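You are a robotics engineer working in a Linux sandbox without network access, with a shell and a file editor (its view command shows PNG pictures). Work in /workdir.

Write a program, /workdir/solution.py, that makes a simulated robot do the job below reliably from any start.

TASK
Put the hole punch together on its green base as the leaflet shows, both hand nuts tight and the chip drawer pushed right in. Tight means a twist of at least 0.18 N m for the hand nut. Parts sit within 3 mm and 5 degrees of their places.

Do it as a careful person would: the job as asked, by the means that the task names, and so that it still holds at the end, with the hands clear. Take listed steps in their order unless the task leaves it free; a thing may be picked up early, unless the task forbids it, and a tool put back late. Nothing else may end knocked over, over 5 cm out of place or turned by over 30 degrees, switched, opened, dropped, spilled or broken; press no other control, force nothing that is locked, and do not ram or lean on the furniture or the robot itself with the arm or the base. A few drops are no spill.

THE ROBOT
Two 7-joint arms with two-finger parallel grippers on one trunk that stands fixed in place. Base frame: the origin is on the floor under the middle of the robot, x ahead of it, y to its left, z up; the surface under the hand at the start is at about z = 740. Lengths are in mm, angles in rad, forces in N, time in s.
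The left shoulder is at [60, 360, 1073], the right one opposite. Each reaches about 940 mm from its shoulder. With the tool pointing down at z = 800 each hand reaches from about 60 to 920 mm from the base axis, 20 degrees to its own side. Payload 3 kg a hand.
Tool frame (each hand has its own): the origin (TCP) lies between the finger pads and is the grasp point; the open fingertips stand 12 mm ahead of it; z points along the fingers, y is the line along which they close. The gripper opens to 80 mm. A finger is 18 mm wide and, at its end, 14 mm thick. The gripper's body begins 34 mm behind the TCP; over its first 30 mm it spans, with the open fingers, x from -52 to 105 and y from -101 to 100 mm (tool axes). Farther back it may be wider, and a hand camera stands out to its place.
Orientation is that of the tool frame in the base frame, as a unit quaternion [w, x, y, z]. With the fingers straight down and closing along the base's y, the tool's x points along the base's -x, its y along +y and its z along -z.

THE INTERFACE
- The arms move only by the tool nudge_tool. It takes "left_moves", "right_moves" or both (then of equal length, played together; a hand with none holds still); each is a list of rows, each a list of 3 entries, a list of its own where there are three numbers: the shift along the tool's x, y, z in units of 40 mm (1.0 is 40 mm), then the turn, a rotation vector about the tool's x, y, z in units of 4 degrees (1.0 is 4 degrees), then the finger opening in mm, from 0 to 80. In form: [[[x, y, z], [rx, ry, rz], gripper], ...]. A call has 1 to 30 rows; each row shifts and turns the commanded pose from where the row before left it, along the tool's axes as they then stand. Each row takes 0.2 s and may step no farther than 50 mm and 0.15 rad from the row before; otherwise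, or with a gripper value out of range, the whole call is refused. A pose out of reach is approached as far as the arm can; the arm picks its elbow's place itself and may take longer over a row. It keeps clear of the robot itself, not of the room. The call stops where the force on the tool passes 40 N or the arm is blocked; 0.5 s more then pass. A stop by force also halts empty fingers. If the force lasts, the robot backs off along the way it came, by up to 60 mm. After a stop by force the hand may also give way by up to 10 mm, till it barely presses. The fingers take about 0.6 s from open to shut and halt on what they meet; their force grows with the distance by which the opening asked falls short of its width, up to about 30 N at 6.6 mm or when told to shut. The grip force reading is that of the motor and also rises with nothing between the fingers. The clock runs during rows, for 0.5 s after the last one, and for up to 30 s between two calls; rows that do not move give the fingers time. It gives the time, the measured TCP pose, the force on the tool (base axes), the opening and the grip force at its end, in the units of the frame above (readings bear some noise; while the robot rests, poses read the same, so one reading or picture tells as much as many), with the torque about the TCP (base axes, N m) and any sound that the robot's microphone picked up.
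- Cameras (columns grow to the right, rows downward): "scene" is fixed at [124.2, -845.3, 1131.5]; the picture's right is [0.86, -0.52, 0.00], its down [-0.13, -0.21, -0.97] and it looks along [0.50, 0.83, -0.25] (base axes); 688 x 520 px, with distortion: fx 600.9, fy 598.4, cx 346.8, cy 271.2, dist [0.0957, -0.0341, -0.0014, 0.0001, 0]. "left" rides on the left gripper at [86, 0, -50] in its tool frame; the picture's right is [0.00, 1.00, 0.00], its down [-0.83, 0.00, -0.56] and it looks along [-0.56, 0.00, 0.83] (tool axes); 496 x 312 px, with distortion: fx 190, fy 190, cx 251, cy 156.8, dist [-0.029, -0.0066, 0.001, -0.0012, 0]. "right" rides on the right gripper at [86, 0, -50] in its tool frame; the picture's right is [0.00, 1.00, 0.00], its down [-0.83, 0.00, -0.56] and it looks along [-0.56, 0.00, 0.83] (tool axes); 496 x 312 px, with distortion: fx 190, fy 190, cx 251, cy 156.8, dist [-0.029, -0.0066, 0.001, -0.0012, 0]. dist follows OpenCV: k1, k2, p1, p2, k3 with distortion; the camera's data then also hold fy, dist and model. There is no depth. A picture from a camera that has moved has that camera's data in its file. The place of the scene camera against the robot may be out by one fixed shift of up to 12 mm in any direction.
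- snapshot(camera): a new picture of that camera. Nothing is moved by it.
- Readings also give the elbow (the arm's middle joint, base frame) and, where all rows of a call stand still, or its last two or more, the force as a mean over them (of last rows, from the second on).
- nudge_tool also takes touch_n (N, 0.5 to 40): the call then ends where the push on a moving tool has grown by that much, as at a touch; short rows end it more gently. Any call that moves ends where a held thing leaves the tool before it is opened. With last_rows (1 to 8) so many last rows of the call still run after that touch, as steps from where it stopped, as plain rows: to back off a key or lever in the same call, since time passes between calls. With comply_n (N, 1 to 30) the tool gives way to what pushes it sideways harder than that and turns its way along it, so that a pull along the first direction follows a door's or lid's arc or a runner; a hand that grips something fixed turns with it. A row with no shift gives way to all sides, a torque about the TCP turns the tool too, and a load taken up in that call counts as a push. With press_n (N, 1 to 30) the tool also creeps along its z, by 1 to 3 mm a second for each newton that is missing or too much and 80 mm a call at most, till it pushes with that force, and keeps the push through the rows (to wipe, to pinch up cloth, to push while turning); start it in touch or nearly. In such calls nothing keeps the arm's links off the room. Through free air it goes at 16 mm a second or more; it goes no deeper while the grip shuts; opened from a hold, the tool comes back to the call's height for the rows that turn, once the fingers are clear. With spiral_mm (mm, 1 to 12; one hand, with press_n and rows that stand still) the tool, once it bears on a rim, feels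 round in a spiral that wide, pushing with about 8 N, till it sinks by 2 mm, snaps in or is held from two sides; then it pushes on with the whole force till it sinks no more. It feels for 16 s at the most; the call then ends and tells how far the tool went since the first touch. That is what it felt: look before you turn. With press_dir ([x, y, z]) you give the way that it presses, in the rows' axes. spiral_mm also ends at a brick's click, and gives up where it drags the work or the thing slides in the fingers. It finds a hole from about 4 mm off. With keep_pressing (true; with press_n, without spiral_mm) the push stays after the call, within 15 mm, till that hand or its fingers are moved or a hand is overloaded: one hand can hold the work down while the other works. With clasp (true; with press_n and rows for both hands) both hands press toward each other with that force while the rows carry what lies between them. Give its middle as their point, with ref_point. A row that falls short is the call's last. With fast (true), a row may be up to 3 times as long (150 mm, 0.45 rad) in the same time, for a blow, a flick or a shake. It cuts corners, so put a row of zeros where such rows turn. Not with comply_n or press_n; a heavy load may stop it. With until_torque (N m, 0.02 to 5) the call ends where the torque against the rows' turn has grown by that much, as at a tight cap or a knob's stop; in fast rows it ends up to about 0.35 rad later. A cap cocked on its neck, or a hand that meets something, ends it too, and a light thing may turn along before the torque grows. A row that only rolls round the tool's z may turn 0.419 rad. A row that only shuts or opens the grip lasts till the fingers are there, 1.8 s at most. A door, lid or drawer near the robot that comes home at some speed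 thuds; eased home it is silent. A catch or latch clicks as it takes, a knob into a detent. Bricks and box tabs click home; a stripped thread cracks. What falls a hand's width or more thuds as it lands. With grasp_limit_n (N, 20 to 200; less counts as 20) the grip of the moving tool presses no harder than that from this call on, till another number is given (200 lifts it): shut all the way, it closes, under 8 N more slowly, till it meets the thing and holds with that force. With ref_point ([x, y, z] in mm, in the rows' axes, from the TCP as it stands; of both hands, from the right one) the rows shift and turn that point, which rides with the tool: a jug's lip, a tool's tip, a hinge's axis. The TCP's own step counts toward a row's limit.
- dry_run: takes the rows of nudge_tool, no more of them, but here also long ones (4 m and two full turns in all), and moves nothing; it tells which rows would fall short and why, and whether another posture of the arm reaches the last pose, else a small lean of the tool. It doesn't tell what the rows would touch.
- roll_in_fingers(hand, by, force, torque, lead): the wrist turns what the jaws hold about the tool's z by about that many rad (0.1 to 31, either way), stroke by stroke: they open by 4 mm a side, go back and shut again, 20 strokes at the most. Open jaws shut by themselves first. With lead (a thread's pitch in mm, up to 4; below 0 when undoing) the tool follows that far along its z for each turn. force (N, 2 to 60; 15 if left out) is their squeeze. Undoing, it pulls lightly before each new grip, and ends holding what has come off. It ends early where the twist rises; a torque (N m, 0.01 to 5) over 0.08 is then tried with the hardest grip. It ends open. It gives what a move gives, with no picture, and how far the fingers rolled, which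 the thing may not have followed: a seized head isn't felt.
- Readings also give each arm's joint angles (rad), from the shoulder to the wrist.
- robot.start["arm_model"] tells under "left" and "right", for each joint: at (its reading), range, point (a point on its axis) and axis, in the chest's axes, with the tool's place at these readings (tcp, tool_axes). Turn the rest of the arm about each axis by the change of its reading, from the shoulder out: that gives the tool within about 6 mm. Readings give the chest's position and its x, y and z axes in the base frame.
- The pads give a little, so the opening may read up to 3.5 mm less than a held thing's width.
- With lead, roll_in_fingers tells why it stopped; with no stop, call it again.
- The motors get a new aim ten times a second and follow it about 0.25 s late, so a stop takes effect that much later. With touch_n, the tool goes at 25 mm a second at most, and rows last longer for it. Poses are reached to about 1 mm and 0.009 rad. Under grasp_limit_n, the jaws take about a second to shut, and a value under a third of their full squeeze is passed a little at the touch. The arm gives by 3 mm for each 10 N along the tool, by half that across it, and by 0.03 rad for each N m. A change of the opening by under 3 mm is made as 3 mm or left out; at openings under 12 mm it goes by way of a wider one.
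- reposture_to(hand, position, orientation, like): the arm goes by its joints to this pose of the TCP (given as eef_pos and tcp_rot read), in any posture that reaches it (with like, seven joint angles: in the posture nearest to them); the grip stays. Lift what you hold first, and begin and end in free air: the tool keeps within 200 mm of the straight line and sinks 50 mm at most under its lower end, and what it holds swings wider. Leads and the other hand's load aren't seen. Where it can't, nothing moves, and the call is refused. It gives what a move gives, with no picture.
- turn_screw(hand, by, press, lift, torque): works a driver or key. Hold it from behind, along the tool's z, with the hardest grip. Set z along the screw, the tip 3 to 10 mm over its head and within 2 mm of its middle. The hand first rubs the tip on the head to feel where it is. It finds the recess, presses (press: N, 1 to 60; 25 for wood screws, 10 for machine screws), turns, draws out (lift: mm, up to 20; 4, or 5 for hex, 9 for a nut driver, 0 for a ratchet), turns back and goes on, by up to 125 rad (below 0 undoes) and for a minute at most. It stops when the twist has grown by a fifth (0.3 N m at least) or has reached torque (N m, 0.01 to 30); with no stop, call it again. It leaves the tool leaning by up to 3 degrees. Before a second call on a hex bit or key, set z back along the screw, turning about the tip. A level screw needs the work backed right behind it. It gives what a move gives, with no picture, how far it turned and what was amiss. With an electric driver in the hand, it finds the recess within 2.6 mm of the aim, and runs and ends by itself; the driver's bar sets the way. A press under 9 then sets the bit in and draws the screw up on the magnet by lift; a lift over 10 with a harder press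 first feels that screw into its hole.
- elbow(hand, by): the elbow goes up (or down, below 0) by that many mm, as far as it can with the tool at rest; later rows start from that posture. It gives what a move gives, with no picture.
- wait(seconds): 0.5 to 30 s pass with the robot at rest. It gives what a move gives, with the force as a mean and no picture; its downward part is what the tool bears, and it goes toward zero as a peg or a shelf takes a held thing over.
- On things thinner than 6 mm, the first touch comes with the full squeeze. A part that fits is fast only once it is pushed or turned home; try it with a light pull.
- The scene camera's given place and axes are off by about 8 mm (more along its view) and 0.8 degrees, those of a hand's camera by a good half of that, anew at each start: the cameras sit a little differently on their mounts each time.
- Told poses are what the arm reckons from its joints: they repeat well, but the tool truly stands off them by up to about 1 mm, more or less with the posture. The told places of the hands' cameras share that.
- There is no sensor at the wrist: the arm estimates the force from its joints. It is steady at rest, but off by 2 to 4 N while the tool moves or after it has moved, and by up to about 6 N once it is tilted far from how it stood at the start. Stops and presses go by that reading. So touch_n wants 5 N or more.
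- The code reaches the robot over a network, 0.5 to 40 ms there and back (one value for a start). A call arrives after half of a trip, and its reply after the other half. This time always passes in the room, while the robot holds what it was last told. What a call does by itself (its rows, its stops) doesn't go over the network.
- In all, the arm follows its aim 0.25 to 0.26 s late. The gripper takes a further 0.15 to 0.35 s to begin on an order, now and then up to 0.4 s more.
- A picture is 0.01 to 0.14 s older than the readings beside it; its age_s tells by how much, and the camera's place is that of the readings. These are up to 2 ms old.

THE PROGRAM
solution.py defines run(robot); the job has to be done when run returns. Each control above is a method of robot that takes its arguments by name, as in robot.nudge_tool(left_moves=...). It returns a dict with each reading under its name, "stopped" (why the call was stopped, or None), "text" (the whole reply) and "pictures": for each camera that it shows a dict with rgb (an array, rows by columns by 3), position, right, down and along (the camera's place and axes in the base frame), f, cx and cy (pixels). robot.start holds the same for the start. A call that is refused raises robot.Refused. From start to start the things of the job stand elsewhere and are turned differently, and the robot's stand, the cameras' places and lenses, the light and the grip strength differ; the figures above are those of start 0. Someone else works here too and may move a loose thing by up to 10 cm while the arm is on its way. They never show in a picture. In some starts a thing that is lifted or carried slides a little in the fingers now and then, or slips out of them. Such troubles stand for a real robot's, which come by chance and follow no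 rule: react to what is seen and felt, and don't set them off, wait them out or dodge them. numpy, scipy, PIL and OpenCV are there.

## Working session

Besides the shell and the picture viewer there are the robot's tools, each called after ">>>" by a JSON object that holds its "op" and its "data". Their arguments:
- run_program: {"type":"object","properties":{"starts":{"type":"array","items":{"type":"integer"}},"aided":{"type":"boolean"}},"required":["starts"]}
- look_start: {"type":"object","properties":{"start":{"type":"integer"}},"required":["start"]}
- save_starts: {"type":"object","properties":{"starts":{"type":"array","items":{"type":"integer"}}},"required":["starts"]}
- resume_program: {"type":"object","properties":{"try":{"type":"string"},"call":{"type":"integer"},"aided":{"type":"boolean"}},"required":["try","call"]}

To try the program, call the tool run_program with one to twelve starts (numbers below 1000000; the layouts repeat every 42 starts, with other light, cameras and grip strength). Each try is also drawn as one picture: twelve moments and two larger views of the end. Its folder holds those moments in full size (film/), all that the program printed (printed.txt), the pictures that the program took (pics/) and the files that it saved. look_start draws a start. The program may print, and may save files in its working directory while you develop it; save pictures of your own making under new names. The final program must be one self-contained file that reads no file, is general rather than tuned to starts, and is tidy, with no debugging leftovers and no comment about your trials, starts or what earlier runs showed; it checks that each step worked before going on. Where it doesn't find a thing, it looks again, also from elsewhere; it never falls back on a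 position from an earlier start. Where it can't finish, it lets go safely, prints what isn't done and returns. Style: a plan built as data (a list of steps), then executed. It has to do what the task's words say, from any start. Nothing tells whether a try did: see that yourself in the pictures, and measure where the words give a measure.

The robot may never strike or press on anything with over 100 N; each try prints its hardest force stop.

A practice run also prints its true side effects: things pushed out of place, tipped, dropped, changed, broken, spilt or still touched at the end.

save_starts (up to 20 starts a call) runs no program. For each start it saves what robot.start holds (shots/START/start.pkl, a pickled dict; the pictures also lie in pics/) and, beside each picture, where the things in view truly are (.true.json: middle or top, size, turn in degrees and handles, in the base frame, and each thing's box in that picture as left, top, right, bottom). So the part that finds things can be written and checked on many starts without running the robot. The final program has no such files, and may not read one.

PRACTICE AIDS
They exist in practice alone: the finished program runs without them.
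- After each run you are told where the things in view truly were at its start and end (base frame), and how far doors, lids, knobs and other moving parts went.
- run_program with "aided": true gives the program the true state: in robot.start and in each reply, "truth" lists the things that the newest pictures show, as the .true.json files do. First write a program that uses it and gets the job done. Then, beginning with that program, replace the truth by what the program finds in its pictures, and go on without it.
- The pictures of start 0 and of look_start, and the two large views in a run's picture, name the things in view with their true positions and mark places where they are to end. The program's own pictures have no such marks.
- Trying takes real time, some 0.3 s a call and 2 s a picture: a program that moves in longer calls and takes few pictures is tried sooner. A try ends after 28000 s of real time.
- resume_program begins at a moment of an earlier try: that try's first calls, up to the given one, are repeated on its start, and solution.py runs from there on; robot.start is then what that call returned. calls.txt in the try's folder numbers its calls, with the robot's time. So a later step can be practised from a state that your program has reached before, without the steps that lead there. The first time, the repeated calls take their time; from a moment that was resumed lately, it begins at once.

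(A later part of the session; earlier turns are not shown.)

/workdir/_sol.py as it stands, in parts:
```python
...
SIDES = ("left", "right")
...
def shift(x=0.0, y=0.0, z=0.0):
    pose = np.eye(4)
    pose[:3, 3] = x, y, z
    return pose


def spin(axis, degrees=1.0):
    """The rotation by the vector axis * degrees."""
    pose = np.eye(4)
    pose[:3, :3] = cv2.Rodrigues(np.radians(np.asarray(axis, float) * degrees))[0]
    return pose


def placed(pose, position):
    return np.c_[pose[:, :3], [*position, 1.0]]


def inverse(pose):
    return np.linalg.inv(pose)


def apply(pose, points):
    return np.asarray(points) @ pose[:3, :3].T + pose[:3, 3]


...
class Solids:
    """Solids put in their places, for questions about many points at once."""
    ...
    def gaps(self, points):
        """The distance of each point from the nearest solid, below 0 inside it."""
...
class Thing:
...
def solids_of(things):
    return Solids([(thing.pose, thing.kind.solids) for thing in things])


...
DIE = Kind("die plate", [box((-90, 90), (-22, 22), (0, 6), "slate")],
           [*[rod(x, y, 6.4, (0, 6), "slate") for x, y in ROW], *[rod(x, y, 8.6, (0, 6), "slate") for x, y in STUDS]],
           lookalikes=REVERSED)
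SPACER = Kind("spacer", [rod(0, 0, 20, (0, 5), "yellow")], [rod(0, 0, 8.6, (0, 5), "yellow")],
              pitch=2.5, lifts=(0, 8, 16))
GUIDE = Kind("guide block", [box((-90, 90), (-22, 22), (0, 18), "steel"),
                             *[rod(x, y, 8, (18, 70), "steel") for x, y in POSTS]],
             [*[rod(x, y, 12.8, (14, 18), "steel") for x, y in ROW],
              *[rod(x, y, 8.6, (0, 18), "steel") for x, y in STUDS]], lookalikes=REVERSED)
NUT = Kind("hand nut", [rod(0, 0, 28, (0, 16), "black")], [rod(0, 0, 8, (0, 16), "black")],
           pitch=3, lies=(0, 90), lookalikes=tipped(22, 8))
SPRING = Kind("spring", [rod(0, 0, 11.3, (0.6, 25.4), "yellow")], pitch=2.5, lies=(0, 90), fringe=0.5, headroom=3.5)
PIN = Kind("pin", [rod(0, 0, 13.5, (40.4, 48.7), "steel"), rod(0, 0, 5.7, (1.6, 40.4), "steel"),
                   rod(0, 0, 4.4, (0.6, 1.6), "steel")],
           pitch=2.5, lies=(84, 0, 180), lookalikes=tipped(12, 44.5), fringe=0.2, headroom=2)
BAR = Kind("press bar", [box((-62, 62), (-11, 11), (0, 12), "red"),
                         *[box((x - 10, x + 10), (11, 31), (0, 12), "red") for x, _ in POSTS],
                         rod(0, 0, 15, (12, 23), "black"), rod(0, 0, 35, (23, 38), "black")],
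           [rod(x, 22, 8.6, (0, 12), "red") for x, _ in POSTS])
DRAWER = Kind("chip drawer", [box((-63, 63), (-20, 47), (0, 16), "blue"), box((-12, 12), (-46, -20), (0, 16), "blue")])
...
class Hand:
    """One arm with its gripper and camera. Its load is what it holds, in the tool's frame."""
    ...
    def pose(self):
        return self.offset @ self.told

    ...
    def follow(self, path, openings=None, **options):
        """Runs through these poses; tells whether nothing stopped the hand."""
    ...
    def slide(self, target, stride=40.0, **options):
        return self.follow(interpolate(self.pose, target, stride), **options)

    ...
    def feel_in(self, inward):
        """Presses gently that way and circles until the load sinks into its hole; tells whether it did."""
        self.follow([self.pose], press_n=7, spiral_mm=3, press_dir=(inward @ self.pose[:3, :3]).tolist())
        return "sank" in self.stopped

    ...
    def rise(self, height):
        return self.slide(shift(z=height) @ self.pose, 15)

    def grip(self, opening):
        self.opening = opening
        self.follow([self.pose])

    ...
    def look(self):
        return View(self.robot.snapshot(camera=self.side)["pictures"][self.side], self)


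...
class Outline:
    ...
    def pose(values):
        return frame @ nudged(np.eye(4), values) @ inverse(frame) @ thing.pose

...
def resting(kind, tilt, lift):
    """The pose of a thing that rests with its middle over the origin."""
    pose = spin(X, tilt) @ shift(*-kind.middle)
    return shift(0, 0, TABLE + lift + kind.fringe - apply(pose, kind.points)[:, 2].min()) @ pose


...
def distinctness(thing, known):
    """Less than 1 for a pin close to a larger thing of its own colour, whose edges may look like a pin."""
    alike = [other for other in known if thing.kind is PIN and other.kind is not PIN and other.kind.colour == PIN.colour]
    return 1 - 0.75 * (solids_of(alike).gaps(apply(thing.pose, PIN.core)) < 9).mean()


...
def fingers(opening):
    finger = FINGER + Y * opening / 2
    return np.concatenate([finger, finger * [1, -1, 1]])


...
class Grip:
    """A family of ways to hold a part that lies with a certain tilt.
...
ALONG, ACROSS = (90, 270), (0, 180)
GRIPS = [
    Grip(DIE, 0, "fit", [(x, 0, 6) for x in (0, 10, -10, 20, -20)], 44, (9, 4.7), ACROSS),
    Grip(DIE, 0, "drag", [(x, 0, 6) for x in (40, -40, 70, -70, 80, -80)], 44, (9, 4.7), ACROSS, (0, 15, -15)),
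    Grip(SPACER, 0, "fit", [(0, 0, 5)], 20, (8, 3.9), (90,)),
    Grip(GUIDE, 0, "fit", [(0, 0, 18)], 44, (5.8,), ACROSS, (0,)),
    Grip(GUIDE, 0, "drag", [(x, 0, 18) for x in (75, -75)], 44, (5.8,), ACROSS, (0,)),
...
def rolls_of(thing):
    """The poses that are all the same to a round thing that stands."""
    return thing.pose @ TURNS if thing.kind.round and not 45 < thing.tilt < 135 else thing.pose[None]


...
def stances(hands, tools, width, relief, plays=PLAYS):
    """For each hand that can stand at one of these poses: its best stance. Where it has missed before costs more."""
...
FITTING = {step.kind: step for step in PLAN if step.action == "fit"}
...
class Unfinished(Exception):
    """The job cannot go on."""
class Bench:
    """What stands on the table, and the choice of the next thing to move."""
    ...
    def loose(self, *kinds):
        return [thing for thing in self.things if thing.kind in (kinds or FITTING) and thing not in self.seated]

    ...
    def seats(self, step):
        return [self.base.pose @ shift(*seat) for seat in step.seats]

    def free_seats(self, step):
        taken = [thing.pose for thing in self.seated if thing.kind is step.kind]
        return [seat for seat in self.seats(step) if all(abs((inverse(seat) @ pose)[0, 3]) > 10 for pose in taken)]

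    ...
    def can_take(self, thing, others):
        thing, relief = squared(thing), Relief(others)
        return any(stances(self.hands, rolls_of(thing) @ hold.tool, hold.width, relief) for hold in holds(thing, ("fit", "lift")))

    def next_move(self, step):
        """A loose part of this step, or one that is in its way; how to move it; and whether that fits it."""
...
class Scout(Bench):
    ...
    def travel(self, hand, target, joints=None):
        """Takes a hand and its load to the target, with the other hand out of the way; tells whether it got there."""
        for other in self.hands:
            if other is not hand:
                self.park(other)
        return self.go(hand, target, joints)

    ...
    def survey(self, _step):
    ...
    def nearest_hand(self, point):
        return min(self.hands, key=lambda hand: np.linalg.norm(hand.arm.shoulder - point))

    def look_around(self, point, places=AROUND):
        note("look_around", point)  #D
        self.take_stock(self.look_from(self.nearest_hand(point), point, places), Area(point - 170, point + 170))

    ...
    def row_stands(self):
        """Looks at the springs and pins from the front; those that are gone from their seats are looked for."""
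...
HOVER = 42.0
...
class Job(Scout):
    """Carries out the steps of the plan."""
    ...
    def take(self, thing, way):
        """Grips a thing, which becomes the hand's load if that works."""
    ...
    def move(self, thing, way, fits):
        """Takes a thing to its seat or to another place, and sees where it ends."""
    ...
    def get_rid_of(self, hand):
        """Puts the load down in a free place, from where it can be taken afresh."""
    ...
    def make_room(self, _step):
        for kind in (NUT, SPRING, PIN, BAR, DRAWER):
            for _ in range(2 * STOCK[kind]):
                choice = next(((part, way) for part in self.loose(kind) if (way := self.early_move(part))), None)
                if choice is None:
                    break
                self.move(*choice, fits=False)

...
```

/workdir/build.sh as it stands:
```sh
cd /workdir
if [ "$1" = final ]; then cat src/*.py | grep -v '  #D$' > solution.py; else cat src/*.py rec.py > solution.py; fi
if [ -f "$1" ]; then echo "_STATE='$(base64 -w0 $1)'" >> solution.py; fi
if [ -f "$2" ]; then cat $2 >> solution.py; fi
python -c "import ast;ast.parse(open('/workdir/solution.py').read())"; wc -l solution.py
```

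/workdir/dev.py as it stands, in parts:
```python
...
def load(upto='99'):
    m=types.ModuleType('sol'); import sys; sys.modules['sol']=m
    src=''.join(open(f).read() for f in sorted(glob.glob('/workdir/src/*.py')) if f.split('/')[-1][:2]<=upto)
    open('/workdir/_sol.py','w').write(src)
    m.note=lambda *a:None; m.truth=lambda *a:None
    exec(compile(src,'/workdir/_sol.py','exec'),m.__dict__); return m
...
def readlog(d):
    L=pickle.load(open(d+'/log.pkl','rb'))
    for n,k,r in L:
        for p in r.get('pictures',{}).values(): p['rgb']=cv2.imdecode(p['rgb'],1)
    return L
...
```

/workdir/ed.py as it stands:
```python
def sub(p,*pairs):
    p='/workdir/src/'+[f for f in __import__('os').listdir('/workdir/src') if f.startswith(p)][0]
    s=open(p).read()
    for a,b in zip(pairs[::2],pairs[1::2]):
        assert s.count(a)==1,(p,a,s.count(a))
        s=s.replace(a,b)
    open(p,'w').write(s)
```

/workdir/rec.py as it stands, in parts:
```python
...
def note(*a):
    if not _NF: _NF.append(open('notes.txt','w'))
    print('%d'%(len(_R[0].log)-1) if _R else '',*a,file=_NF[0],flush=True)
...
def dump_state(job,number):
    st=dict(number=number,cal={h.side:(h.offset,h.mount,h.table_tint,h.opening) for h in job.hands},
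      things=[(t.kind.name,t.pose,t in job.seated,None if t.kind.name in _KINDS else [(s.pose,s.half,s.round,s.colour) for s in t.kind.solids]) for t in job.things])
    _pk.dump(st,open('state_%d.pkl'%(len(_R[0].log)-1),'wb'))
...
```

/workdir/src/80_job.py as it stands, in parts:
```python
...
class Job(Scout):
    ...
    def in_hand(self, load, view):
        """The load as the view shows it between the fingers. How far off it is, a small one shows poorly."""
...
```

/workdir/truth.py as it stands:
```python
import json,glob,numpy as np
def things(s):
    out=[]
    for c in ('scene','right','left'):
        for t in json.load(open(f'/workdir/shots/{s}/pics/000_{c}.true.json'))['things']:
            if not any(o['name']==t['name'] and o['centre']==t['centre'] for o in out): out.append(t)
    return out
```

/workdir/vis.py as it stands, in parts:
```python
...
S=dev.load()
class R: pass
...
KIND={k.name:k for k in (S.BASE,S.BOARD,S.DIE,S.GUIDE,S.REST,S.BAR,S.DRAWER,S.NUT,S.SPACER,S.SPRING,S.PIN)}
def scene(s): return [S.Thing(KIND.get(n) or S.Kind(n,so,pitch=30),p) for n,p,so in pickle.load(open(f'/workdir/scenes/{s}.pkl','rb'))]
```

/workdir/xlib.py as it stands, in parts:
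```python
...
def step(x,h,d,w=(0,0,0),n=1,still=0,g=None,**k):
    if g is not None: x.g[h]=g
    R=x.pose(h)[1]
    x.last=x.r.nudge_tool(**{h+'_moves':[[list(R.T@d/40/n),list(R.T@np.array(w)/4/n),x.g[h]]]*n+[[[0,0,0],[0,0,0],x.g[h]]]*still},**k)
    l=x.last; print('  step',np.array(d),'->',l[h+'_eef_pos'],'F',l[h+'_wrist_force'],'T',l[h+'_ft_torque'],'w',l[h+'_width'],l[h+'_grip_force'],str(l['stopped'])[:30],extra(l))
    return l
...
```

View /workdir/v/a.png

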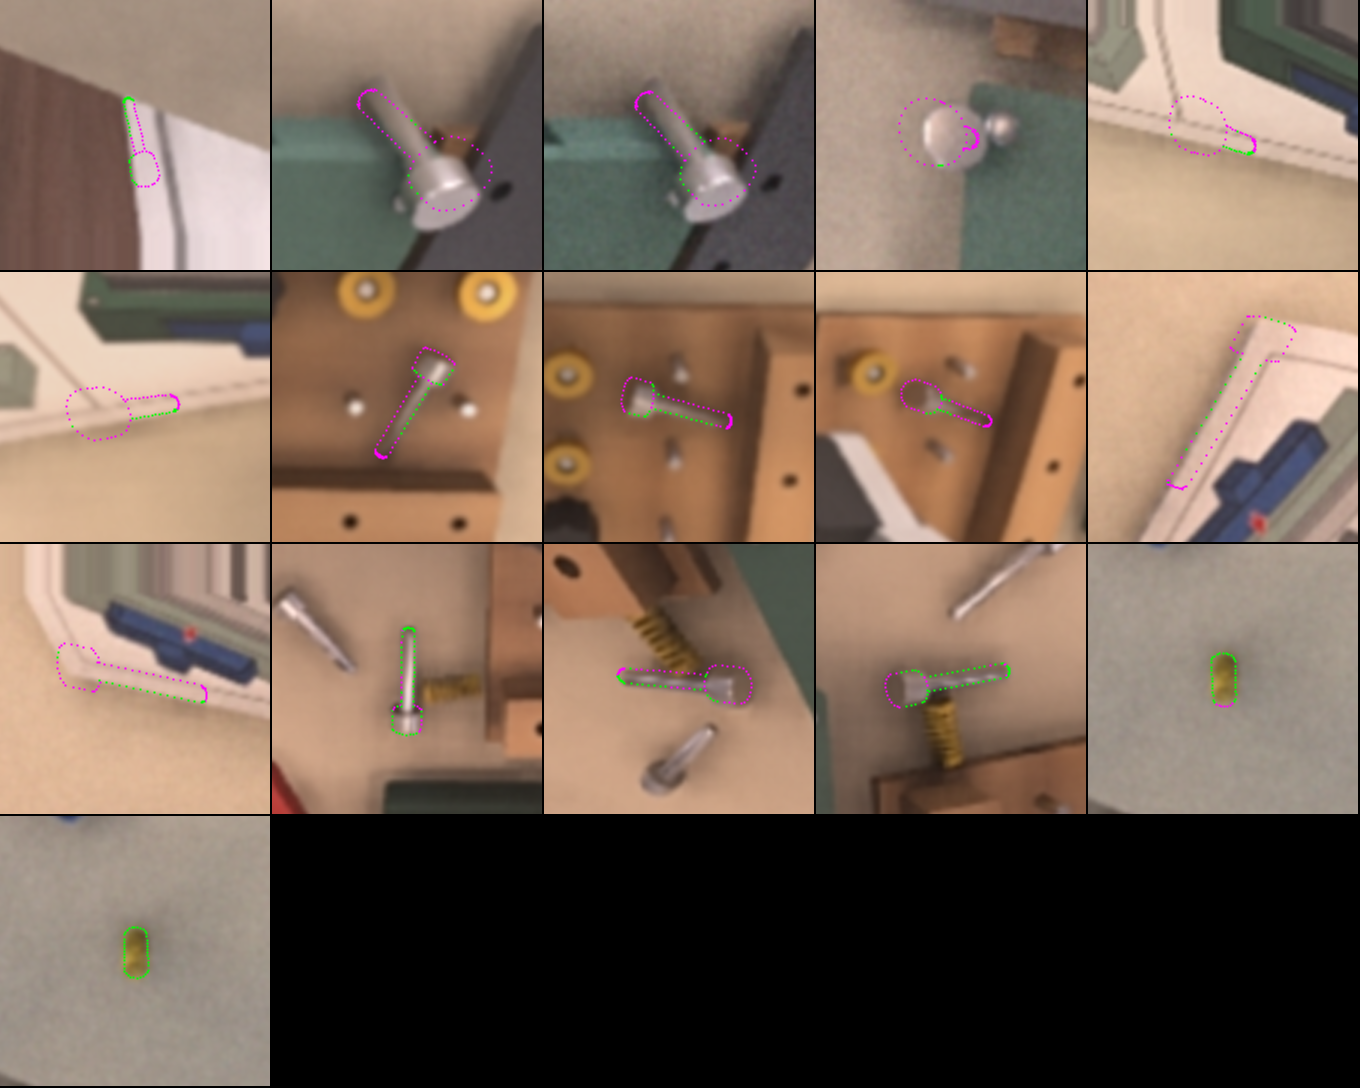

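```bash
cd /workdir && export OMP_NUM_THREADS=1 OPENBLAS_NUM_THREADS=1 && cat > e3.py <<'E'
from ed import sub
sub('45','''def distinctness(thing, known):
    """Less than 1 for a pin close to a larger thing of its own colour, whose edges may look like a pin."""
    alike = [other for other in known if thing.kind is PIN and other.kind is not PIN and other.kind.colour == PIN.colour]
    return 1 - 0.75 * (solids_of(alike).gaps(apply(thing.pose, PIN.core)) < 9).mean()
''','''def credit(thing, known):
    """The thing's support; less for a pin on its tip with nothing to lean on, or among edges of its own colour."""
    if thing.kind is not PIN:
        return thing.support
    points = apply(thing.pose, PIN.core)
    alike = [other for other in known if other.kind is not PIN and other.kind.colour == PIN.colour]
    propped = thing.tilt > 45 or solids_of([other for other in known if other not in alike]).gaps(points).min() < 5
    return thing.support * (1 - 0.75 * (solids_of(alike).gaps(points) < 9).mean()) * (1 if propped else 0.3)
''','''if thing.support > 0.25]''','''if credit(thing, known) > (0.25 if kind is PIN else 0.45)]''',
'''-thing.support * distinctness(thing, known)''','''-credit(thing, known)''','''thing.support * distinctness(thing, known)) for''','''credit(thing, known)) for''')
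sub('60','''    It gets so many tries for each grip, and is let go 'drop' short of its seat.
''','''    It gets so many tries for each grip, and is let go 'drop' short of its seat. With 'sight' below 1,
    the picture taken over the seat counts that much less against what was seen before.
''','''    tries: int = 2
''','''    tries: int = 2
    sight: float = 1.0
''','''rim=26, drop=10, tries=1),''','''
         rim=26, drop=10, tries=1, sight=0.03),''','''mouth=40, 
''','''mouth=40,
''')
sub('80','''def in_hand(self, load, view):''','''def in_hand(self, load, view, sight):''','''(1.2, 1.2, 0.2, 0.3, 0.3, 1.5), (6''','''sight * np.array([1.2, 1.2, 0.2, 0.3, 0.3, 1.5]), (6''',
'''def correction(self, kind, view, point, *blockers):''','''def correction(self, kind, view, point, *blockers, sight=1.0):''',
'''(0.8, 0.8, 0.4, 0.1, 0.1, 0.3), (4, 2)''','''sight * np.array([0.8, 0.8, 0.4, 0.1, 0.1, 0.3]), (4, 2)''',
'''                hand.load = self.in_hand(load, view)
                aim = self.correction(step.on, view, apply(goal, lead), Thing(kind, view.tool @ hand.load.pose)) @ goal
''','''                view = hand.look()
                hand.load = self.in_hand(load, view, step.sight)
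                held = Thing(kind, view.tool @ hand.load.pose)
                aim = self.correction(step.on, view, apply(goal, lead), held, sight=step.sight) @ goal
''','''                break
            view = hand.look()
''','''                break
''','''            sank = hand.feel_in(inward)
''','''            hand.feel_in(inward)
''','''        else:
            sank = True
        if sank and gone > max(rim + 2.3, 0.8 * depth):''','''        if gone > max(rim + 2.3, 0.8 * depth):''')
sub('35','''circles until the load sinks into its hole; tells whether it did."""''','''circles until the load sinks into its hole."""''','''        return "sank" in self.stopped
''','')
sub('70','''        views, fallen = [], [thing for thing in self.seated if thing.kind in (SPRING, PIN)]
''','''        covered = any(thing.kind is BAR for thing in self.seated)
        views, fallen = [], [thing for thing in self.seated if thing.kind in (SPRING, PIN) and not covered]
''')
E
python e3.py && python det.py 3 4 22 24 34 40 | tail -2; sed -n '/def fit(self, step)/,/would not go in/p' src/80_job.py
```

```text
spring good 25 sup [0.32 0.33 0.58] err [0.62 0.02] false []
pin good 24 sup [0.12 0.18 0.32] err [0.74 3.82] false [0.1] 3(0.10 526mm 42deg)
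    def fit(self, step):
        """Fills the step's seats, after any earlier seats that have come free again."""
        for _ in range(6 + 4 * len(step.seats)):
            for kind in kinds_before(step.kind):
                if self.free_seats(FITTING[kind]):
                    self.fit(FITTING[kind])
            dump_state(self, self.number)  #D
            if not self.free_seats(step):
                if step.kind not in (SPRING, PIN) or self.row_stands():
                    return
                continue
            if all(map(self.doubted, self.loose(step.kind))):
                self.look_for(step.kind)
            choice = self.free_seats(step) and self.loose(step.kind) and self.next_move(step)
            if choice:
                self.move(*choice)
            elif not self.loose(step.kind) and self.free_seats(step):
                raise Unfinished(f"a {step.kind.name} was not found")
            elif self.free_seats(step):
                raise Unfinished(f"a {step.kind.name} lies where it can't be taken")
        raise Unfinished(f"a {step.kind.name} would not go in")
```

```bash
cd /workdir && export OMP_NUM_THREADS=1 OPENBLAS_NUM_THREADS=1 && cat > wall.py <<'E'
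from vis import *
globals().update({k:v for k,v in S.__dict__.items() if k[0]!='_'})
def one(a):
    s,kind=a; kind=KIND[kind]; tilt=kind.lies[0] if kind is PIN else 90
    L=dev.readlog(glob.glob(f'runs/*_start{4200+s}')[0]); r=R(); r.start=L[0][2]; B=Bench([Hand(r,k) for k in SIDES])
    A=scene(s); B.base=b=A[0]; K=[b]+[t for t in A if t.kind.name=='leaflet']
    for k in (DIE,SPACER,GUIDE,NUT,SPRING): K+=[Thing(k,shift(z=-7*(k is NUT))@p) for p in B.seats(FITTING[k])]
    K.pop(-2); so=solids_of(K); out=[]
    for name,lift,starts,d in (('front',0,[(u,-90) for u in (-85,-40,0,70)],(0,1)),('back',0,[(u,90) for u in (-85,-40,0,70)],(0,-1)),('side',0,[(150,-15),(150,15)],(-1,0)),
                               ('fledge',28,[(u,-50) for u in (-70,-30,0,50)],(0,1)),('bledge',28,[(u,50) for u in (-70,-30,0,50)],(0,-1))):
        row=''
        for u,v in starts:
            for yaw in ((90,270,84,96,264,276,65,245) if d[1] else (0,180,6,-6,174,186,25,205)):
                p=shift(u,v)@spin(Z,yaw)@resting(kind,tilt,lift); p=placed(b.pose,[*b.pose[:2,3],0])@p; step=shift(*b.pose[:3,:3]@[d[0]*.5,d[1]*.5,0])
                while so.gaps(apply(step@p,kind.points)+[0,0,.6]).min()>.25: p=step@p
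                row+='.' if B.can_take(Thing(kind,p),K) else 'X'
            row+=' '
        out.append('%s %s'%(name,row))
    if kind is SPRING:
        row=''
        for du in (-8,0,8):
            for yaw in (0,45,90,135):
                p=placed(b.pose,[*b.pose[:2,3],0])@shift(16+du,-10)@spin(Z,yaw)@resting(kind,tilt,57); row+='.' if B.can_take(Thing(kind,p),K) else 'X'
        out.append('top '+row)
    print(s,kind.name,*out,sep='\n   ',flush=True)
if __name__=='__main__':
    from multiprocessing import Pool
    cv2.setNumThreads(1)
    Pool(2).map(one,[(27,'pin'),(27,'spring')],1)
E
time python wall.py
```

```text
27
   spring
   front XXXXXXXX XXXXXXXX ..XXXXXX XXXXXXXX 
   back XXXXXXXX XXXXXXXX XXXXXXXX XXXXXXXX 
   side XXXXXXXX XXXXXXXX 
   fledge XXXXXXXX XXXXXXXX XXXXXXXX XXXXXXXX 
   bledge XXXXXXXX XXXXXXXX XXXXXXXX XXXXXXXX 
   top .X.X.X.XXX.X
27
   pin
   front ..X..X.. X.XXXX.. .XXXXXX. .XX.XX.. 
   back ...XX... X.XXXX.X XXXXXX.X .XXXXX.. 
   side ..X.XX.. ..XXX... 
   fledge ........ ..XXXX.. ..XXXX.. ..X.XX.. 
   bledge ..XXX.X. XXXXXXXX XXXXXXXX XXXXXXX. 
real	2m42.527s
user	3m38.076s
sys	0m0.918s
```

```bash
cd /workdir && export OMP_NUM_THREADS=1 OPENBLAS_NUM_THREADS=1 && cat > e4.py <<'E'
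from ed import sub
sub('55','''def askew(yaws, *angles):
    return [yaw + side * angle for angle in angles for yaw in yaws for side in (-1, 1)]
''','''def either(*values):
    """Each of the values with either sign."""
    return list(dict.fromkeys(sign * value for value in values for sign in (1, -1)))


def askew(yaws, *angles):
    return [yaw + angle for angle in either(*angles) for yaw in yaws]
''','''    pitches: tuple = (0, 15, -15, 30, -30)''','''    pitches: tuple = tuple(either(0, 15, 30))''',
'''[(x, 0, 6) for x in (0, 10, -10, 20, -20)]''','''[(x, 0, 6) for x in either(0, 10, 20)]''',
'''[(x, 0, 6) for x in (40, -40, 70, -70, 80, -80)], 44, (9, 4.7), ACROSS, (0, 15, -15))''','''[(x, 0, 6) for x in either(40, 70, 80)], 44, (9, 4.7), ACROSS, either(0, 15))''',
'''for x in (75, -75)]''','''for x in either(75)]''','''for y in (5, -5, 7.5, -7.5)]''','''for y in either(5, 7.5)]''',
'''(13, 21, 5, 27, -1)], 12, (4.3, 3), ALONG, (0, 15, -15, 30, -30, 45, -45)),''','''(13, 21, 5, 27, -1, 30, -4)], 12, (4.3, 3), ALONG, either(0, 15, 30, 45)),''',
'''[(x, 0, 13) for x in (0, 5, -5)], 26, (4.3, 3), ACROSS, (0,), cost=1),''','''[(x, 0, 13) for x in either(0, 5, 8, 11)], 26, (4.3,), ACROSS, either(0, 15, 28), cost=1),
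    Grip(SPRING, 90, "lift", [(x, 0, 13) for x in either(0, 8, 11)], 28, (4.3,), askew(ACROSS, 12), either(0, 15, 28), cost=3),
    Grip(SPRING, 90, "lift", [(0, 0, z) for z in (13, 19, 7)], 24, (4.3,), askew(ALONG, 22, 45), either(0, 15, 30), cost=4),''',
'''askew(ALONG, 18, 36), (0, 15, -15), cost=2)''','''askew(ALONG, 18, 36), either(0, 15, 30), cost=2)''',
'''[(x, 0, 24.5) for x in (0, 4, -4)], 50, (4.2, 3), ACROSS, (0, 15, -15), cost=3)''','''[(x, 0, 24.5) for x in either(0, 4)], 50, (4.2, 3), ACROSS, either(0, 15), cost=3)''',
'''[(x, 0, 24.5) for x in (0, 3, -3)], 51, (4.2, 3), askew(ACROSS, 9, 18), (0, 15, -15), cost=4)''','''[(x, 0, 24.5) for x in either(0, 3)], 51, (4.2, 3), askew(ACROSS, 9, 18), either(0, 15), cost=4)''',
'''[(x, 7, 44.5) for x in (0, 3, -3, 6, -6)], 9, (4,), ACROSS, (0, 10, -10), cost=3),''','''[(x, 7, 44.5) for x in either(0, 4, 7, 10)], 9, (4, 7, 10), ACROSS, either(0, 14, 28), cost=3),
    Grip(PIN, 90, "lift", [(x, 7, 44.5) for x in either(4, 7, 10)], 11, (4, 7, 10), askew(ACROSS, 10), either(0, 14, 28), cost=5),''',
'''(90,), (42, -42)),''','''(90,), either(42)),''',
'''            if own.gaps(apply(tool, fingers(grip.width + 6))).min() > 0.4:
''','''            if (grip.use != "lift" or between_pads(apply(inverse(tool), thing.kind.points), grip.width)) \\
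                    and own.gaps(apply(tool, fingers(grip.width + 6))).min() > 0.4:
''','''def holds(thing, uses):
''','''def between_pads(points, width):
    """Whether these points in the tool's frame give both pads enough to bear on."""
    across = points[(np.abs(points[:, 0]) < 8) & (points[:, 2] < 11), 1]
    return len(across) > 3 and min(across.max(), -across.min()) > 0.3 * width - 1


def holds(thing, uses):
''')
E
python e4.py && time python wall.py
```

```text
Traceback (most recent call last):
  File "/workdir/wall.py", line 1, in <module>
    from vis import *
  File "/workdir/vis.py", line 3, in <module>
    S=dev.load()
  File "/workdir/dev.py", line 8, in load
    exec(compile(src,'/workdir/_sol.py','exec'),m.__dict__); return m
    ~~~~^^^^^^^^^^^^^^^^^^^^^^^^^^^^^^^^^^^^^^^^^^^^^^^^^^^
  File "/workdir/_sol.py", line 1014, in <module>
    class Grip:
  File "/workdir/_sol.py", line 1027, in Grip
    pitches: tuple = tuple(either(0, 15, 30))
                           ^^^^^^
NameError: name 'either' is not defined. Did you mean: 'iter'?

real	0m1.549s
user	0m1.363s
sys	0m0.148s
```

```bash
cd /workdir && export OMP_NUM_THREADS=1 OPENBLAS_NUM_THREADS=1 && python - <<'E'
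from ed import sub
sub('55','pitches: tuple = tuple(either(0, 15, 30))','pitches: tuple = (0, 15, -15, 30, -30)')
E
time python wall.py
```

```text
27
   spring
   front ........ ........ ........ ........ 
   back ........ ........ ........ ........ 
   side ........ ........ 
   fledge ........ ........ ........ ......XX 
   bledge ......XX ......XX ..XXXXXX XXXXXXXX 
   top ............
27
   pin
   front ........ ........ ........ ........ 
   back ........ ........ ........ ........ 
   side ........ ........ 
   fledge ........ ........ ........ ........ 
   bledge ..XX..X. ......X. ......X. X.XX..X. 
real	4m42.794s
user	6m30.429s
sys	0m0.854s
```

```bash
cd /workdir && export OMP_NUM_THREADS=1 OPENBLAS_NUM_THREADS=1 && cat > e5.py <<'E'
from ed import sub
sub('55','''def holds(thing, uses):
    tilt = 90 * round(thing.tilt / 90)
    upward = spin(X, -thing.tilt if tilt == 90 else tilt)
    own, found = Solids([(np.eye(4), thing.kind.solids)]), []
    for grip in (grip for grip in GRIPS if grip.kind is thing.kind and grip.tilt == tilt and grip.use in uses):
''','''@functools.cache
def holds(kind, lie, uses):
    """The holds for these uses on a part that lies with that tilt, the cheapest first."""
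    tilt = 90 * round(lie / 90)
    upward = spin(X, -lie if tilt == 90 else tilt)
    own, found = Solids([(np.eye(4), kind.solids)]), []
    for grip in (grip for grip in GRIPS if grip.kind is kind and grip.tilt == tilt and grip.use in uses):
''','''between_pads(apply(inverse(tool), thing.kind.points)''','''between_pads(apply(inverse(tool), kind.points)''',
'''for hold in holds(thing, uses):''','''for hold in holds(thing.kind, round(thing.tilt), uses):''')
sub('60','''        return any(stances(self.hands, rolls_of(thing) @ hold.tool, hold.width, relief) for hold in holds(thing, ("fit", "lift")))''',
'''        return any(stances(self.hands, rolls_of(thing) @ hold.tool, hold.width, relief)
                   for hold in holds(thing.kind, round(thing.tilt), ("fit", "lift")))''')
sub('80','''            self.get_rid_of(hand)
            if fits:
                self.row_stands()
''','''            self.get_rid_of(hand)
        if fits:
            self.check_row()
''','''        for _ in range(6 + 4 * len(step.seats)):
''','''        dead_ends = 0
        for _ in range(8 + 5 * len(step.seats)):
''','''                if step.kind not in (SPRING, PIN) or self.row_stands():
                    return
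                continue
''','''                return
''','''            elif not self.loose(step.kind) and self.free_seats(step):
                raise Unfinished(f"a {step.kind.name} was not found")
            elif self.free_seats(step):
                raise Unfinished(f"a {step.kind.name} lies where it can't be taken")
''','''            elif self.free_seats(step):
                dead_ends += 1 if self.loose(step.kind) else 2
                if dead_ends > 2:
                    raise Unfinished(f"no {step.kind.name} was found in a place where it can be taken")
                for part in self.loose(step.kind):
                    self.nearest_hand(part.middle).misses.append(part.pose)
                    self.look_around(part.middle)
''')
sub('70','def row_stands(self):','def check_row(self):','''        return not fallen
''','')
E
python e5.py && cat > x4.py <<'E'
def _run(robot):
    job=Job([Hand(robot,s) for s in SIDES]); job.number=1
    job.survey(None); dump_state(job,1)
    job.make_room(None)
    step=FITTING[DRAWER]
    for _ in range(4):
        thing,way,fits=job.next_move(step)
        if not fits: job.move(thing,way,fits); continue
        hand=way.take.hand; job.take(thing,way)
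        if hand.load: break
    hand.rise(HOVER); inward=job.base.pose[:3,1]
    before=shift(*-inward*44)@way.goal; T=before@inverse(hand.load.pose)
    job.travel(hand,T,way.give.joints)
    def tr(tag):
        r=robot.snapshot(camera=hand.side); t=[t for t in r['truth'] if t['name']=='chip drawer'][0]
        note(tag,'hand',(inverse(T)@hand.pose)[:3,3]*[1,1,-1],'true',apply(inverse(job.base.pose),t['centre']),t['yaw'],t['tilt'],'F',hand.force,'STOP'*bool(hand.stopped))
    note('prior',job.in_hand(hand.load,hand.look(),1.0).support)
    for dz in (-1,0,1,2,3):
        s=shift(z=dz)@T; hand.follow([shift(z=4)@s,s,s]); tr('A%d start'%dz)
        hand.follow([shift(*inward*w)@s for w in (2,4,6,8,12,16,20,24)],touch_n=16); tr('   end')
        hand.slide(shift(*-inward*((hand.pose-s)[:3,3]@inward))@hand.pose,6)
    for dy in (0,1.5,-2.5):
        s=shift(0,dy,-1)@shift(*-inward*3)@T; hand.follow([shift(z=4)@s,s,s]); hand.grip(28.); tr('B%.1f start'%dy)
        hand.follow([shift(*inward*w)@s for w in range(4,49,4)],touch_n=12); tr('   end')
        hand.grip(0); hand.slide(shift(*-inward*((hand.pose-s)[:3,3]@inward-3))@hand.pose,6)
        T=shift(*inward*3.5)@T if dy==0 else T
E
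sh build.sh x x4.py
```

```text
1977 solution.py
```

>>> {"op": "run_program", "data": {"starts": [27,41,9,29,34,16], "aided": true}}

```text
start 27: the program ran to its end; ended at 240 s after 128 calls; force stops 0; side effects: w punch drawer is still touched; picture: runs/032_start27/film.png
truly, at the start (base frame, mm): die plate middle [589.0, 257.0, 751.0], turned 0.0 degrees; guide block middle [593.0, 383.0, 780.0], turned 158.0 degrees; brass spacer middle [514.0, -161.0, 758.0], turned -90.0 degrees; brass spacer middle [558.0, -161.0, 758.0], turned -90.0 degrees; return spring middle [671.0, 2.0, 753.0], turned -80.0 degrees; punch pin middle [387.0, 51.0, 745.0], turned -134.0 degrees; return spring middle [666.0, -36.0, 753.0], turned -126.0 degrees; punch pin middle [529.0, 162.0, 745.0], turned -172.0 degrees; return spring middle [587.0, -214.0, 753.0], turned 105.0 degrees; punch pin middle [707.0, -170.0, 745.0], turned -171.0 degrees; return spring middle [488.0, 6.0, 753.0], turned -61.0 degrees; punch pin middle [445.0, 121.0, 745.0], turned -69.0 degrees; press bar middle [676.0, 117.0, 759.0], turned -80.0 degrees; chip drawer middle [486.0, -316.0, 748.0], turned -148.0 degrees; hand nut middle [602.0, -161.0, 756.0], turned -90.0 degrees; hand nut middle [637.0, -284.0, 748.0], turned -109.0 degrees
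truly, at the end (base frame, mm): die plate middle [589.0, 257.0, 751.0], turned 0.0 degrees; guide block middle [593.0, 383.0, 780.0], turned 158.0 degrees; brass spacer middle [514.0, -161.0, 758.0], turned -90.0 degrees; brass spacer middle [558.0, -161.0, 758.0], turned -90.0 degrees; return spring middle [671.0, 2.0, 753.0], turned -80.0 degrees; punch pin middle [387.0, 51.0, 745.0], turned -134.0 degrees; return spring middle [666.0, -36.0, 753.0], turned -126.0 degrees; punch pin middle [418.0, -14.0, 745.0], turned 130.0 degrees; return spring middle [587.0, -214.0, 753.0], turned 105.0 degrees; punch pin middle [330.0, 1.0, 745.0], turned -88.0 degrees; return spring middle [488.0, 6.0, 753.0], turned -61.0 degrees; punch pin middle [442.0, 128.0, 745.0], turned -68.0 degrees; press bar middle [676.0, 117.0, 759.0], turned -80.0 degrees; chip drawer middle [488.0, 101.0, 748.0], turned -90.0 degrees; hand nut middle [602.0, -161.0, 756.0], turned -90.0 degrees; hand nut middle [637.0, -284.0, 748.0], turned -109.0 degrees

start 41: the program ran to its end; ended at 249 s after 135 calls; force stops 0; side effects: w punch drawer is still touched; picture: runs/032_start41/film.png
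truly, at the start (base frame, mm): die plate middle [616.0, 257.0, 751.0], turned 7.0 degrees; guide block middle [552.0, 380.0, 780.0], turned 158.0 degrees; brass spacer middle [613.0, -142.0, 758.0], turned -96.0 degrees; brass spacer middle [656.0, -146.0, 758.0], turned -96.0 degrees; return spring middle [557.0, -74.0, 753.0], turned -125.0 degrees; punch pin middle [757.0, -400.0, 745.0], turned 171.0 degrees; punch pin middle [576.0, 125.0, 745.0], turned -162.0 degrees; return spring middle [517.0, 125.0, 753.0], turned 98.0 degrees; punch pin middle [814.0, -11.0, 745.0], turned 26.0 degrees; return spring middle [587.0, 182.0, 753.0], turned 158.0 degrees; press bar middle [782.0, 113.0, 759.0], turned -94.0 degrees; chip drawer middle [635.0, -247.0, 748.0], turned -2.0 degrees; hand nut middle [700.0, -151.0, 756.0], turned -96.0 degrees; hand nut middle [821.0, -74.0, 748.0], turned -179.0 degrees; parts board middle [683.0, -103.0, 754.0], turned -96.0 degrees; slat rest middle [611.0, 294.0, 744.0], turned 7.0 degrees
truly, at the end (base frame, mm): die plate middle [616.0, 257.0, 751.0], turned 7.0 degrees; guide block middle [552.0, 380.0, 780.0], turned 158.0 degrees; brass spacer middle [613.0, -142.0, 758.0], turned -96.0 degrees; brass spacer middle [656.0, -146.0, 758.0], turned -96.0 degrees; return spring middle [557.0, -74.0, 753.0], turned -125.0 degrees; return spring middle [480.0, -1.0, 753.0], turned 20.0 degrees; punch pin middle [530.0, 50.0, 745.0], turned -118.0 degrees; return spring middle [517.0, 125.0, 753.0], turned 98.0 degrees; punch pin middle [453.0, -75.0, 745.0], turned 58.0 degrees; return spring middle [587.0, 182.0, 753.0], turned 158.0 degrees; punch pin middle [434.0, 26.0, 745.0], turned -41.0 degrees; press bar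 middle [782.0, 113.0, 759.0], turned -94.0 degrees; chip drawer middle [585.0, 98.0, 748.0], turned -90.0 degrees; hand nut middle [700.0, -151.0, 756.0], turned -96.0 degrees; hand nut middle [821.0, -74.0, 748.0], turned -179.0 degrees; slat rest middle [611.0, 294.0, 744.0], turned 7.0 degrees

start 9: the program ran to its end; ended at 289 s after 140 calls; force stops 1, the hardest at 47 N; side effects: w punch drawer is still touched; picture: runs/032_start9/film.png
truly, at the start (base frame, mm): die plate middle [571.0, 242.0, 751.0], turned 8.0 degrees; guide block middle [725.0, 344.0, 775.0], turned -24.0 degrees; brass spacer middle [598.0, -187.0, 758.0], turned -94.0 degrees; brass spacer middle [642.0, -190.0, 758.0], turned -94.0 degrees; return spring middle [627.0, 6.0, 753.0], turned -158.0 degrees; punch pin middle [680.0, 170.0, 745.0], turned -114.0 degrees; return spring middle [533.0, -155.0, 753.0], turned -71.0 degrees; punch pin middle [439.0, -154.0, 745.0], turned 134.0 degrees; return spring middle [499.0, -238.0, 753.0], turned 83.0 degrees; punch pin middle [843.0, -305.0, 745.0], turned 81.0 degrees; return spring middle [869.0, -169.0, 753.0], turned -10.0 degrees; punch pin middle [780.0, 202.0, 745.0], turned -63.0 degrees; press bar middle [755.0, 47.0, 759.0], turned -88.0 degrees; chip drawer middle [662.0, -351.0, 748.0], turned 14.0 degrees; hand nut middle [588.0, -253.0, 748.0], turned -158.0 degrees; hand nut middle [800.0, -121.0, 748.0], turned -125.0 degrees
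truly, at the end (base frame, mm): die plate middle [571.0, 242.0, 751.0], turned 8.0 degrees; guide block middle [725.0, 344.0, 775.0], turned -24.0 degrees; brass spacer middle [598.0, -187.0, 758.0], turned -94.0 degrees; brass spacer middle [642.0, -190.0, 758.0], turned -94.0 degrees; return spring middle [480.0, 0.0, 753.0], turned -21.0 degrees; punch pin middle [431.0, -76.0, 745.0], turned -92.0 degrees; return spring middle [533.0, -155.0, 753.0], turned -71.0 degrees; punch pin middle [439.0, -154.0, 745.0], turned 134.0 degrees; return spring middle [499.0, -238.0, 753.0], turned 83.0 degrees; punch pin middle [539.0, 0.0, 745.0], turned 86.0 degrees; return spring middle [869.0, -169.0, 753.0], turned -10.0 degrees; punch pin middle [454.0, 75.0, 745.0], turned 59.0 degrees; press bar middle [755.0, 47.0, 759.0], turned -88.0 degrees; chip drawer middle [585.0, 47.0, 748.0], turned -90.0 degrees; hand nut middle [588.0, -253.0, 748.0], turned -158.0 degrees; hand nut middle [800.0, -121.0, 748.0], turned -125.0 degrees

start 29: the program ran to its end; ended at 216 s after 102 calls; force stops 0; side effects: none; picture: runs/032_start29/film.png
truly, at the start (base frame, mm): die plate middle [403.0, 124.0, 751.0], turned -31.0 degrees; guide block middle [451.0, 252.0, 779.0], turned -19.0 degrees; brass spacer middle [566.0, -298.0, 758.0], turned -86.0 degrees; brass spacer middle [610.0, -295.0, 758.0], turned -86.0 degrees; return spring middle [499.0, -75.0, 753.0], turned -60.0 degrees; punch pin middle [643.0, -169.0, 745.0], turned 81.0 degrees; return spring middle [586.0, -403.0, 753.0], turned -43.0 degrees; punch pin middle [652.0, -382.0, 745.0], turned 7.0 degrees; return spring middle [476.0, -220.0, 753.0], turned 92.0 degrees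; punch pin middle [606.0, 80.0, 745.0], turned -108.0 degrees; return spring middle [384.0, -40.0, 753.0], turned 58.0 degrees; punch pin middle [436.0, -64.0, 745.0], turned -89.0 degrees; press bar middle [667.0, -36.0, 759.0], turned -98.0 degrees; chip drawer middle [453.0, -444.0, 748.0], turned 72.0 degrees; hand nut middle [654.0, -292.0, 756.0], turned -86.0 degrees; hand nut middle [716.0, -292.0, 756.0], turned 28.0 degrees
truly, at the end (base frame, mm): die plate middle [403.0, 124.0, 751.0], turned -31.0 degrees; guide block middle [451.0, 252.0, 779.0], turned -19.0 degrees; brass spacer middle [566.0, -298.0, 758.0], turned -86.0 degrees; brass spacer middle [610.0, -295.0, 758.0], turned -86.0 degrees; return spring middle [499.0, -75.0, 753.0], turned -60.0 degrees; punch pin middle [354.0, 24.0, 745.0], turned 129.0 degrees; return spring middle [586.0, -403.0, 753.0], turned -43.0 degrees; punch pin middle [652.0, -382.0, 745.0], turned 7.0 degrees; return spring middle [476.0, -220.0, 753.0], turned 92.0 degrees; punch pin middle [457.0, 2.0, 745.0], turned -89.0 degrees; return spring middle [384.0, -40.0, 753.0], turned 58.0 degrees; punch pin middle [436.0, -64.0, 745.0], turned -89.0 degrees; press bar middle [667.0, -36.0, 759.0], turned -98.0 degrees; chip drawer middle [331.0, -100.0, 748.0], turned 150.0 degrees; hand nut middle [654.0, -292.0, 756.0], turned -86.0 degrees; hand nut middle [716.0, -292.0, 756.0], turned 28.0 degrees
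CRASH

start 34: the program ran to its end; ended at 329 s after 159 calls; force stops 0; side effects: w punch drawer is still touched; picture: runs/032_start34/film.png
truly, at the start (base frame, mm): die plate middle [582.0, 230.0, 751.0], turned -3.0 degrees; guide block middle [546.0, 359.0, 780.0], turned -169.0 degrees; brass spacer middle [475.0, -203.0, 758.0], turned -89.0 degrees; brass spacer middle [519.0, -202.0, 758.0], turned -89.0 degrees; return spring middle [691.0, 90.0, 753.0], turned 130.0 degrees; punch pin middle [552.0, 167.0, 745.0], turned 85.0 degrees; return spring middle [477.0, 57.0, 753.0], turned 149.0 degrees; punch pin middle [663.0, -118.0, 745.0], turned 179.0 degrees; return spring middle [729.0, -250.0, 753.0], turned -180.0 degrees; punch pin middle [702.0, -140.0, 745.0], turned 36.0 degrees; return spring middle [643.0, -114.0, 746.0], turned 98.0 degrees; punch pin middle [542.0, -262.0, 745.0], turned -73.0 degrees; press bar middle [722.0, -7.0, 759.0], turned -67.0 degrees; chip drawer middle [599.0, -380.0, 748.0], turned -165.0 degrees; hand nut middle [563.0, -201.0, 756.0], turned -89.0 degrees; hand nut middle [610.0, -200.0, 756.0], turned -89.0 degrees
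truly, at the end (base frame, mm): die plate middle [582.0, 230.0, 751.0], turned -3.0 degrees; guide block middle [546.0, 359.0, 780.0], turned -169.0 degrees; brass spacer middle [475.0, -203.0, 758.0], turned -89.0 degrees; brass spacer middle [519.0, -202.0, 758.0], turned -89.0 degrees; return spring middle [691.0, 90.0, 753.0], turned 130.0 degrees; punch pin middle [506.0, -24.0, 745.0], turned -118.0 degrees; return spring middle [477.0, 57.0, 753.0], turned 149.0 degrees; punch pin middle [382.0, 51.0, 745.0], turned -59.0 degrees; return spring middle [729.0, -250.0, 753.0], turned -180.0 degrees; punch pin middle [384.0, -73.0, 745.0], turned 0.0 degrees; return spring middle [430.0, 0.0, 746.0], turned -121.0 degrees; punch pin middle [542.0, -262.0, 745.0], turned -73.0 degrees; press bar middle [722.0, -7.0, 759.0], turned -67.0 degrees; chip drawer middle [535.0, 47.0, 748.0], turned -90.0 degrees; hand nut middle [563.0, -201.0, 756.0], turned -89.0 degrees; hand nut middle [610.0, -200.0, 756.0], turned -89.0 degrees

start 16: the program ran to its end; ended at 224 s after 122 calls; force stops 0; side effects: w punch drawer is still touched; picture: runs/032_start16/film.png
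truly, at the start (base frame, mm): die plate middle [502.0, 246.0, 751.0], turned 27.0 degrees; guide block middle [488.0, 335.0, 783.0], turned 35.0 degrees; brass spacer middle [514.0, -161.0, 758.0], turned -90.0 degrees; brass spacer middle [558.0, -161.0, 758.0], turned -90.0 degrees; return spring middle [720.0, -129.0, 753.0], turned 74.0 degrees; punch pin middle [781.0, -163.0, 745.0], turned -53.0 degrees; return spring middle [490.0, 53.0, 753.0], turned 16.0 degrees; punch pin middle [513.0, -33.0, 749.0], turned -150.0 degrees; return spring middle [443.0, 149.0, 753.0], turned -142.0 degrees; punch pin middle [626.0, -244.0, 745.0], turned -85.0 degrees; return spring middle [566.0, -108.0, 761.0], turned -98.0 degrees; punch pin middle [660.0, 253.0, 745.0], turned -85.0 degrees; press bar middle [682.0, 42.0, 759.0], turned -105.0 degrees; chip drawer middle [638.0, -372.0, 748.0], turned 11.0 degrees; hand nut middle [467.0, -241.0, 748.0], turned 42.0 degrees; hand nut middle [601.0, -98.0, 756.0], turned -179.0 degrees
truly, at the end (base frame, mm): die plate middle [502.0, 246.0, 751.0], turned 27.0 degrees; guide block middle [488.0, 335.0, 783.0], turned 35.0 degrees; brass spacer middle [514.0, -161.0, 758.0], turned -90.0 degrees; brass spacer middle [558.0, -161.0, 758.0], turned -90.0 degrees; return spring middle [720.0, -129.0, 753.0], turned 74.0 degrees; punch pin middle [481.0, 1.0, 745.0], turned -61.0 degrees; return spring middle [530.0, 44.0, 745.0], turned -3.0 degrees; punch pin middle [407.0, -51.0, 745.0], turned -118.0 degrees; return spring middle [443.0, 149.0, 753.0], turned -142.0 degrees; punch pin middle [626.0, -244.0, 745.0], turned -85.0 degrees; return spring middle [566.0, -108.0, 761.0], turned -98.0 degrees; punch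 pin middle [407.0, 54.0, 745.0], turned -119.0 degrees; press bar middle [682.0, 42.0, 759.0], turned -105.0 degrees; chip drawer middle [486.0, 98.0, 753.0], turned -90.0 degrees; hand nut middle [467.0, -241.0, 748.0], turned 42.0 degrees; hand nut middle [601.0, -98.0, 756.0], turned -178.0 degrees
```

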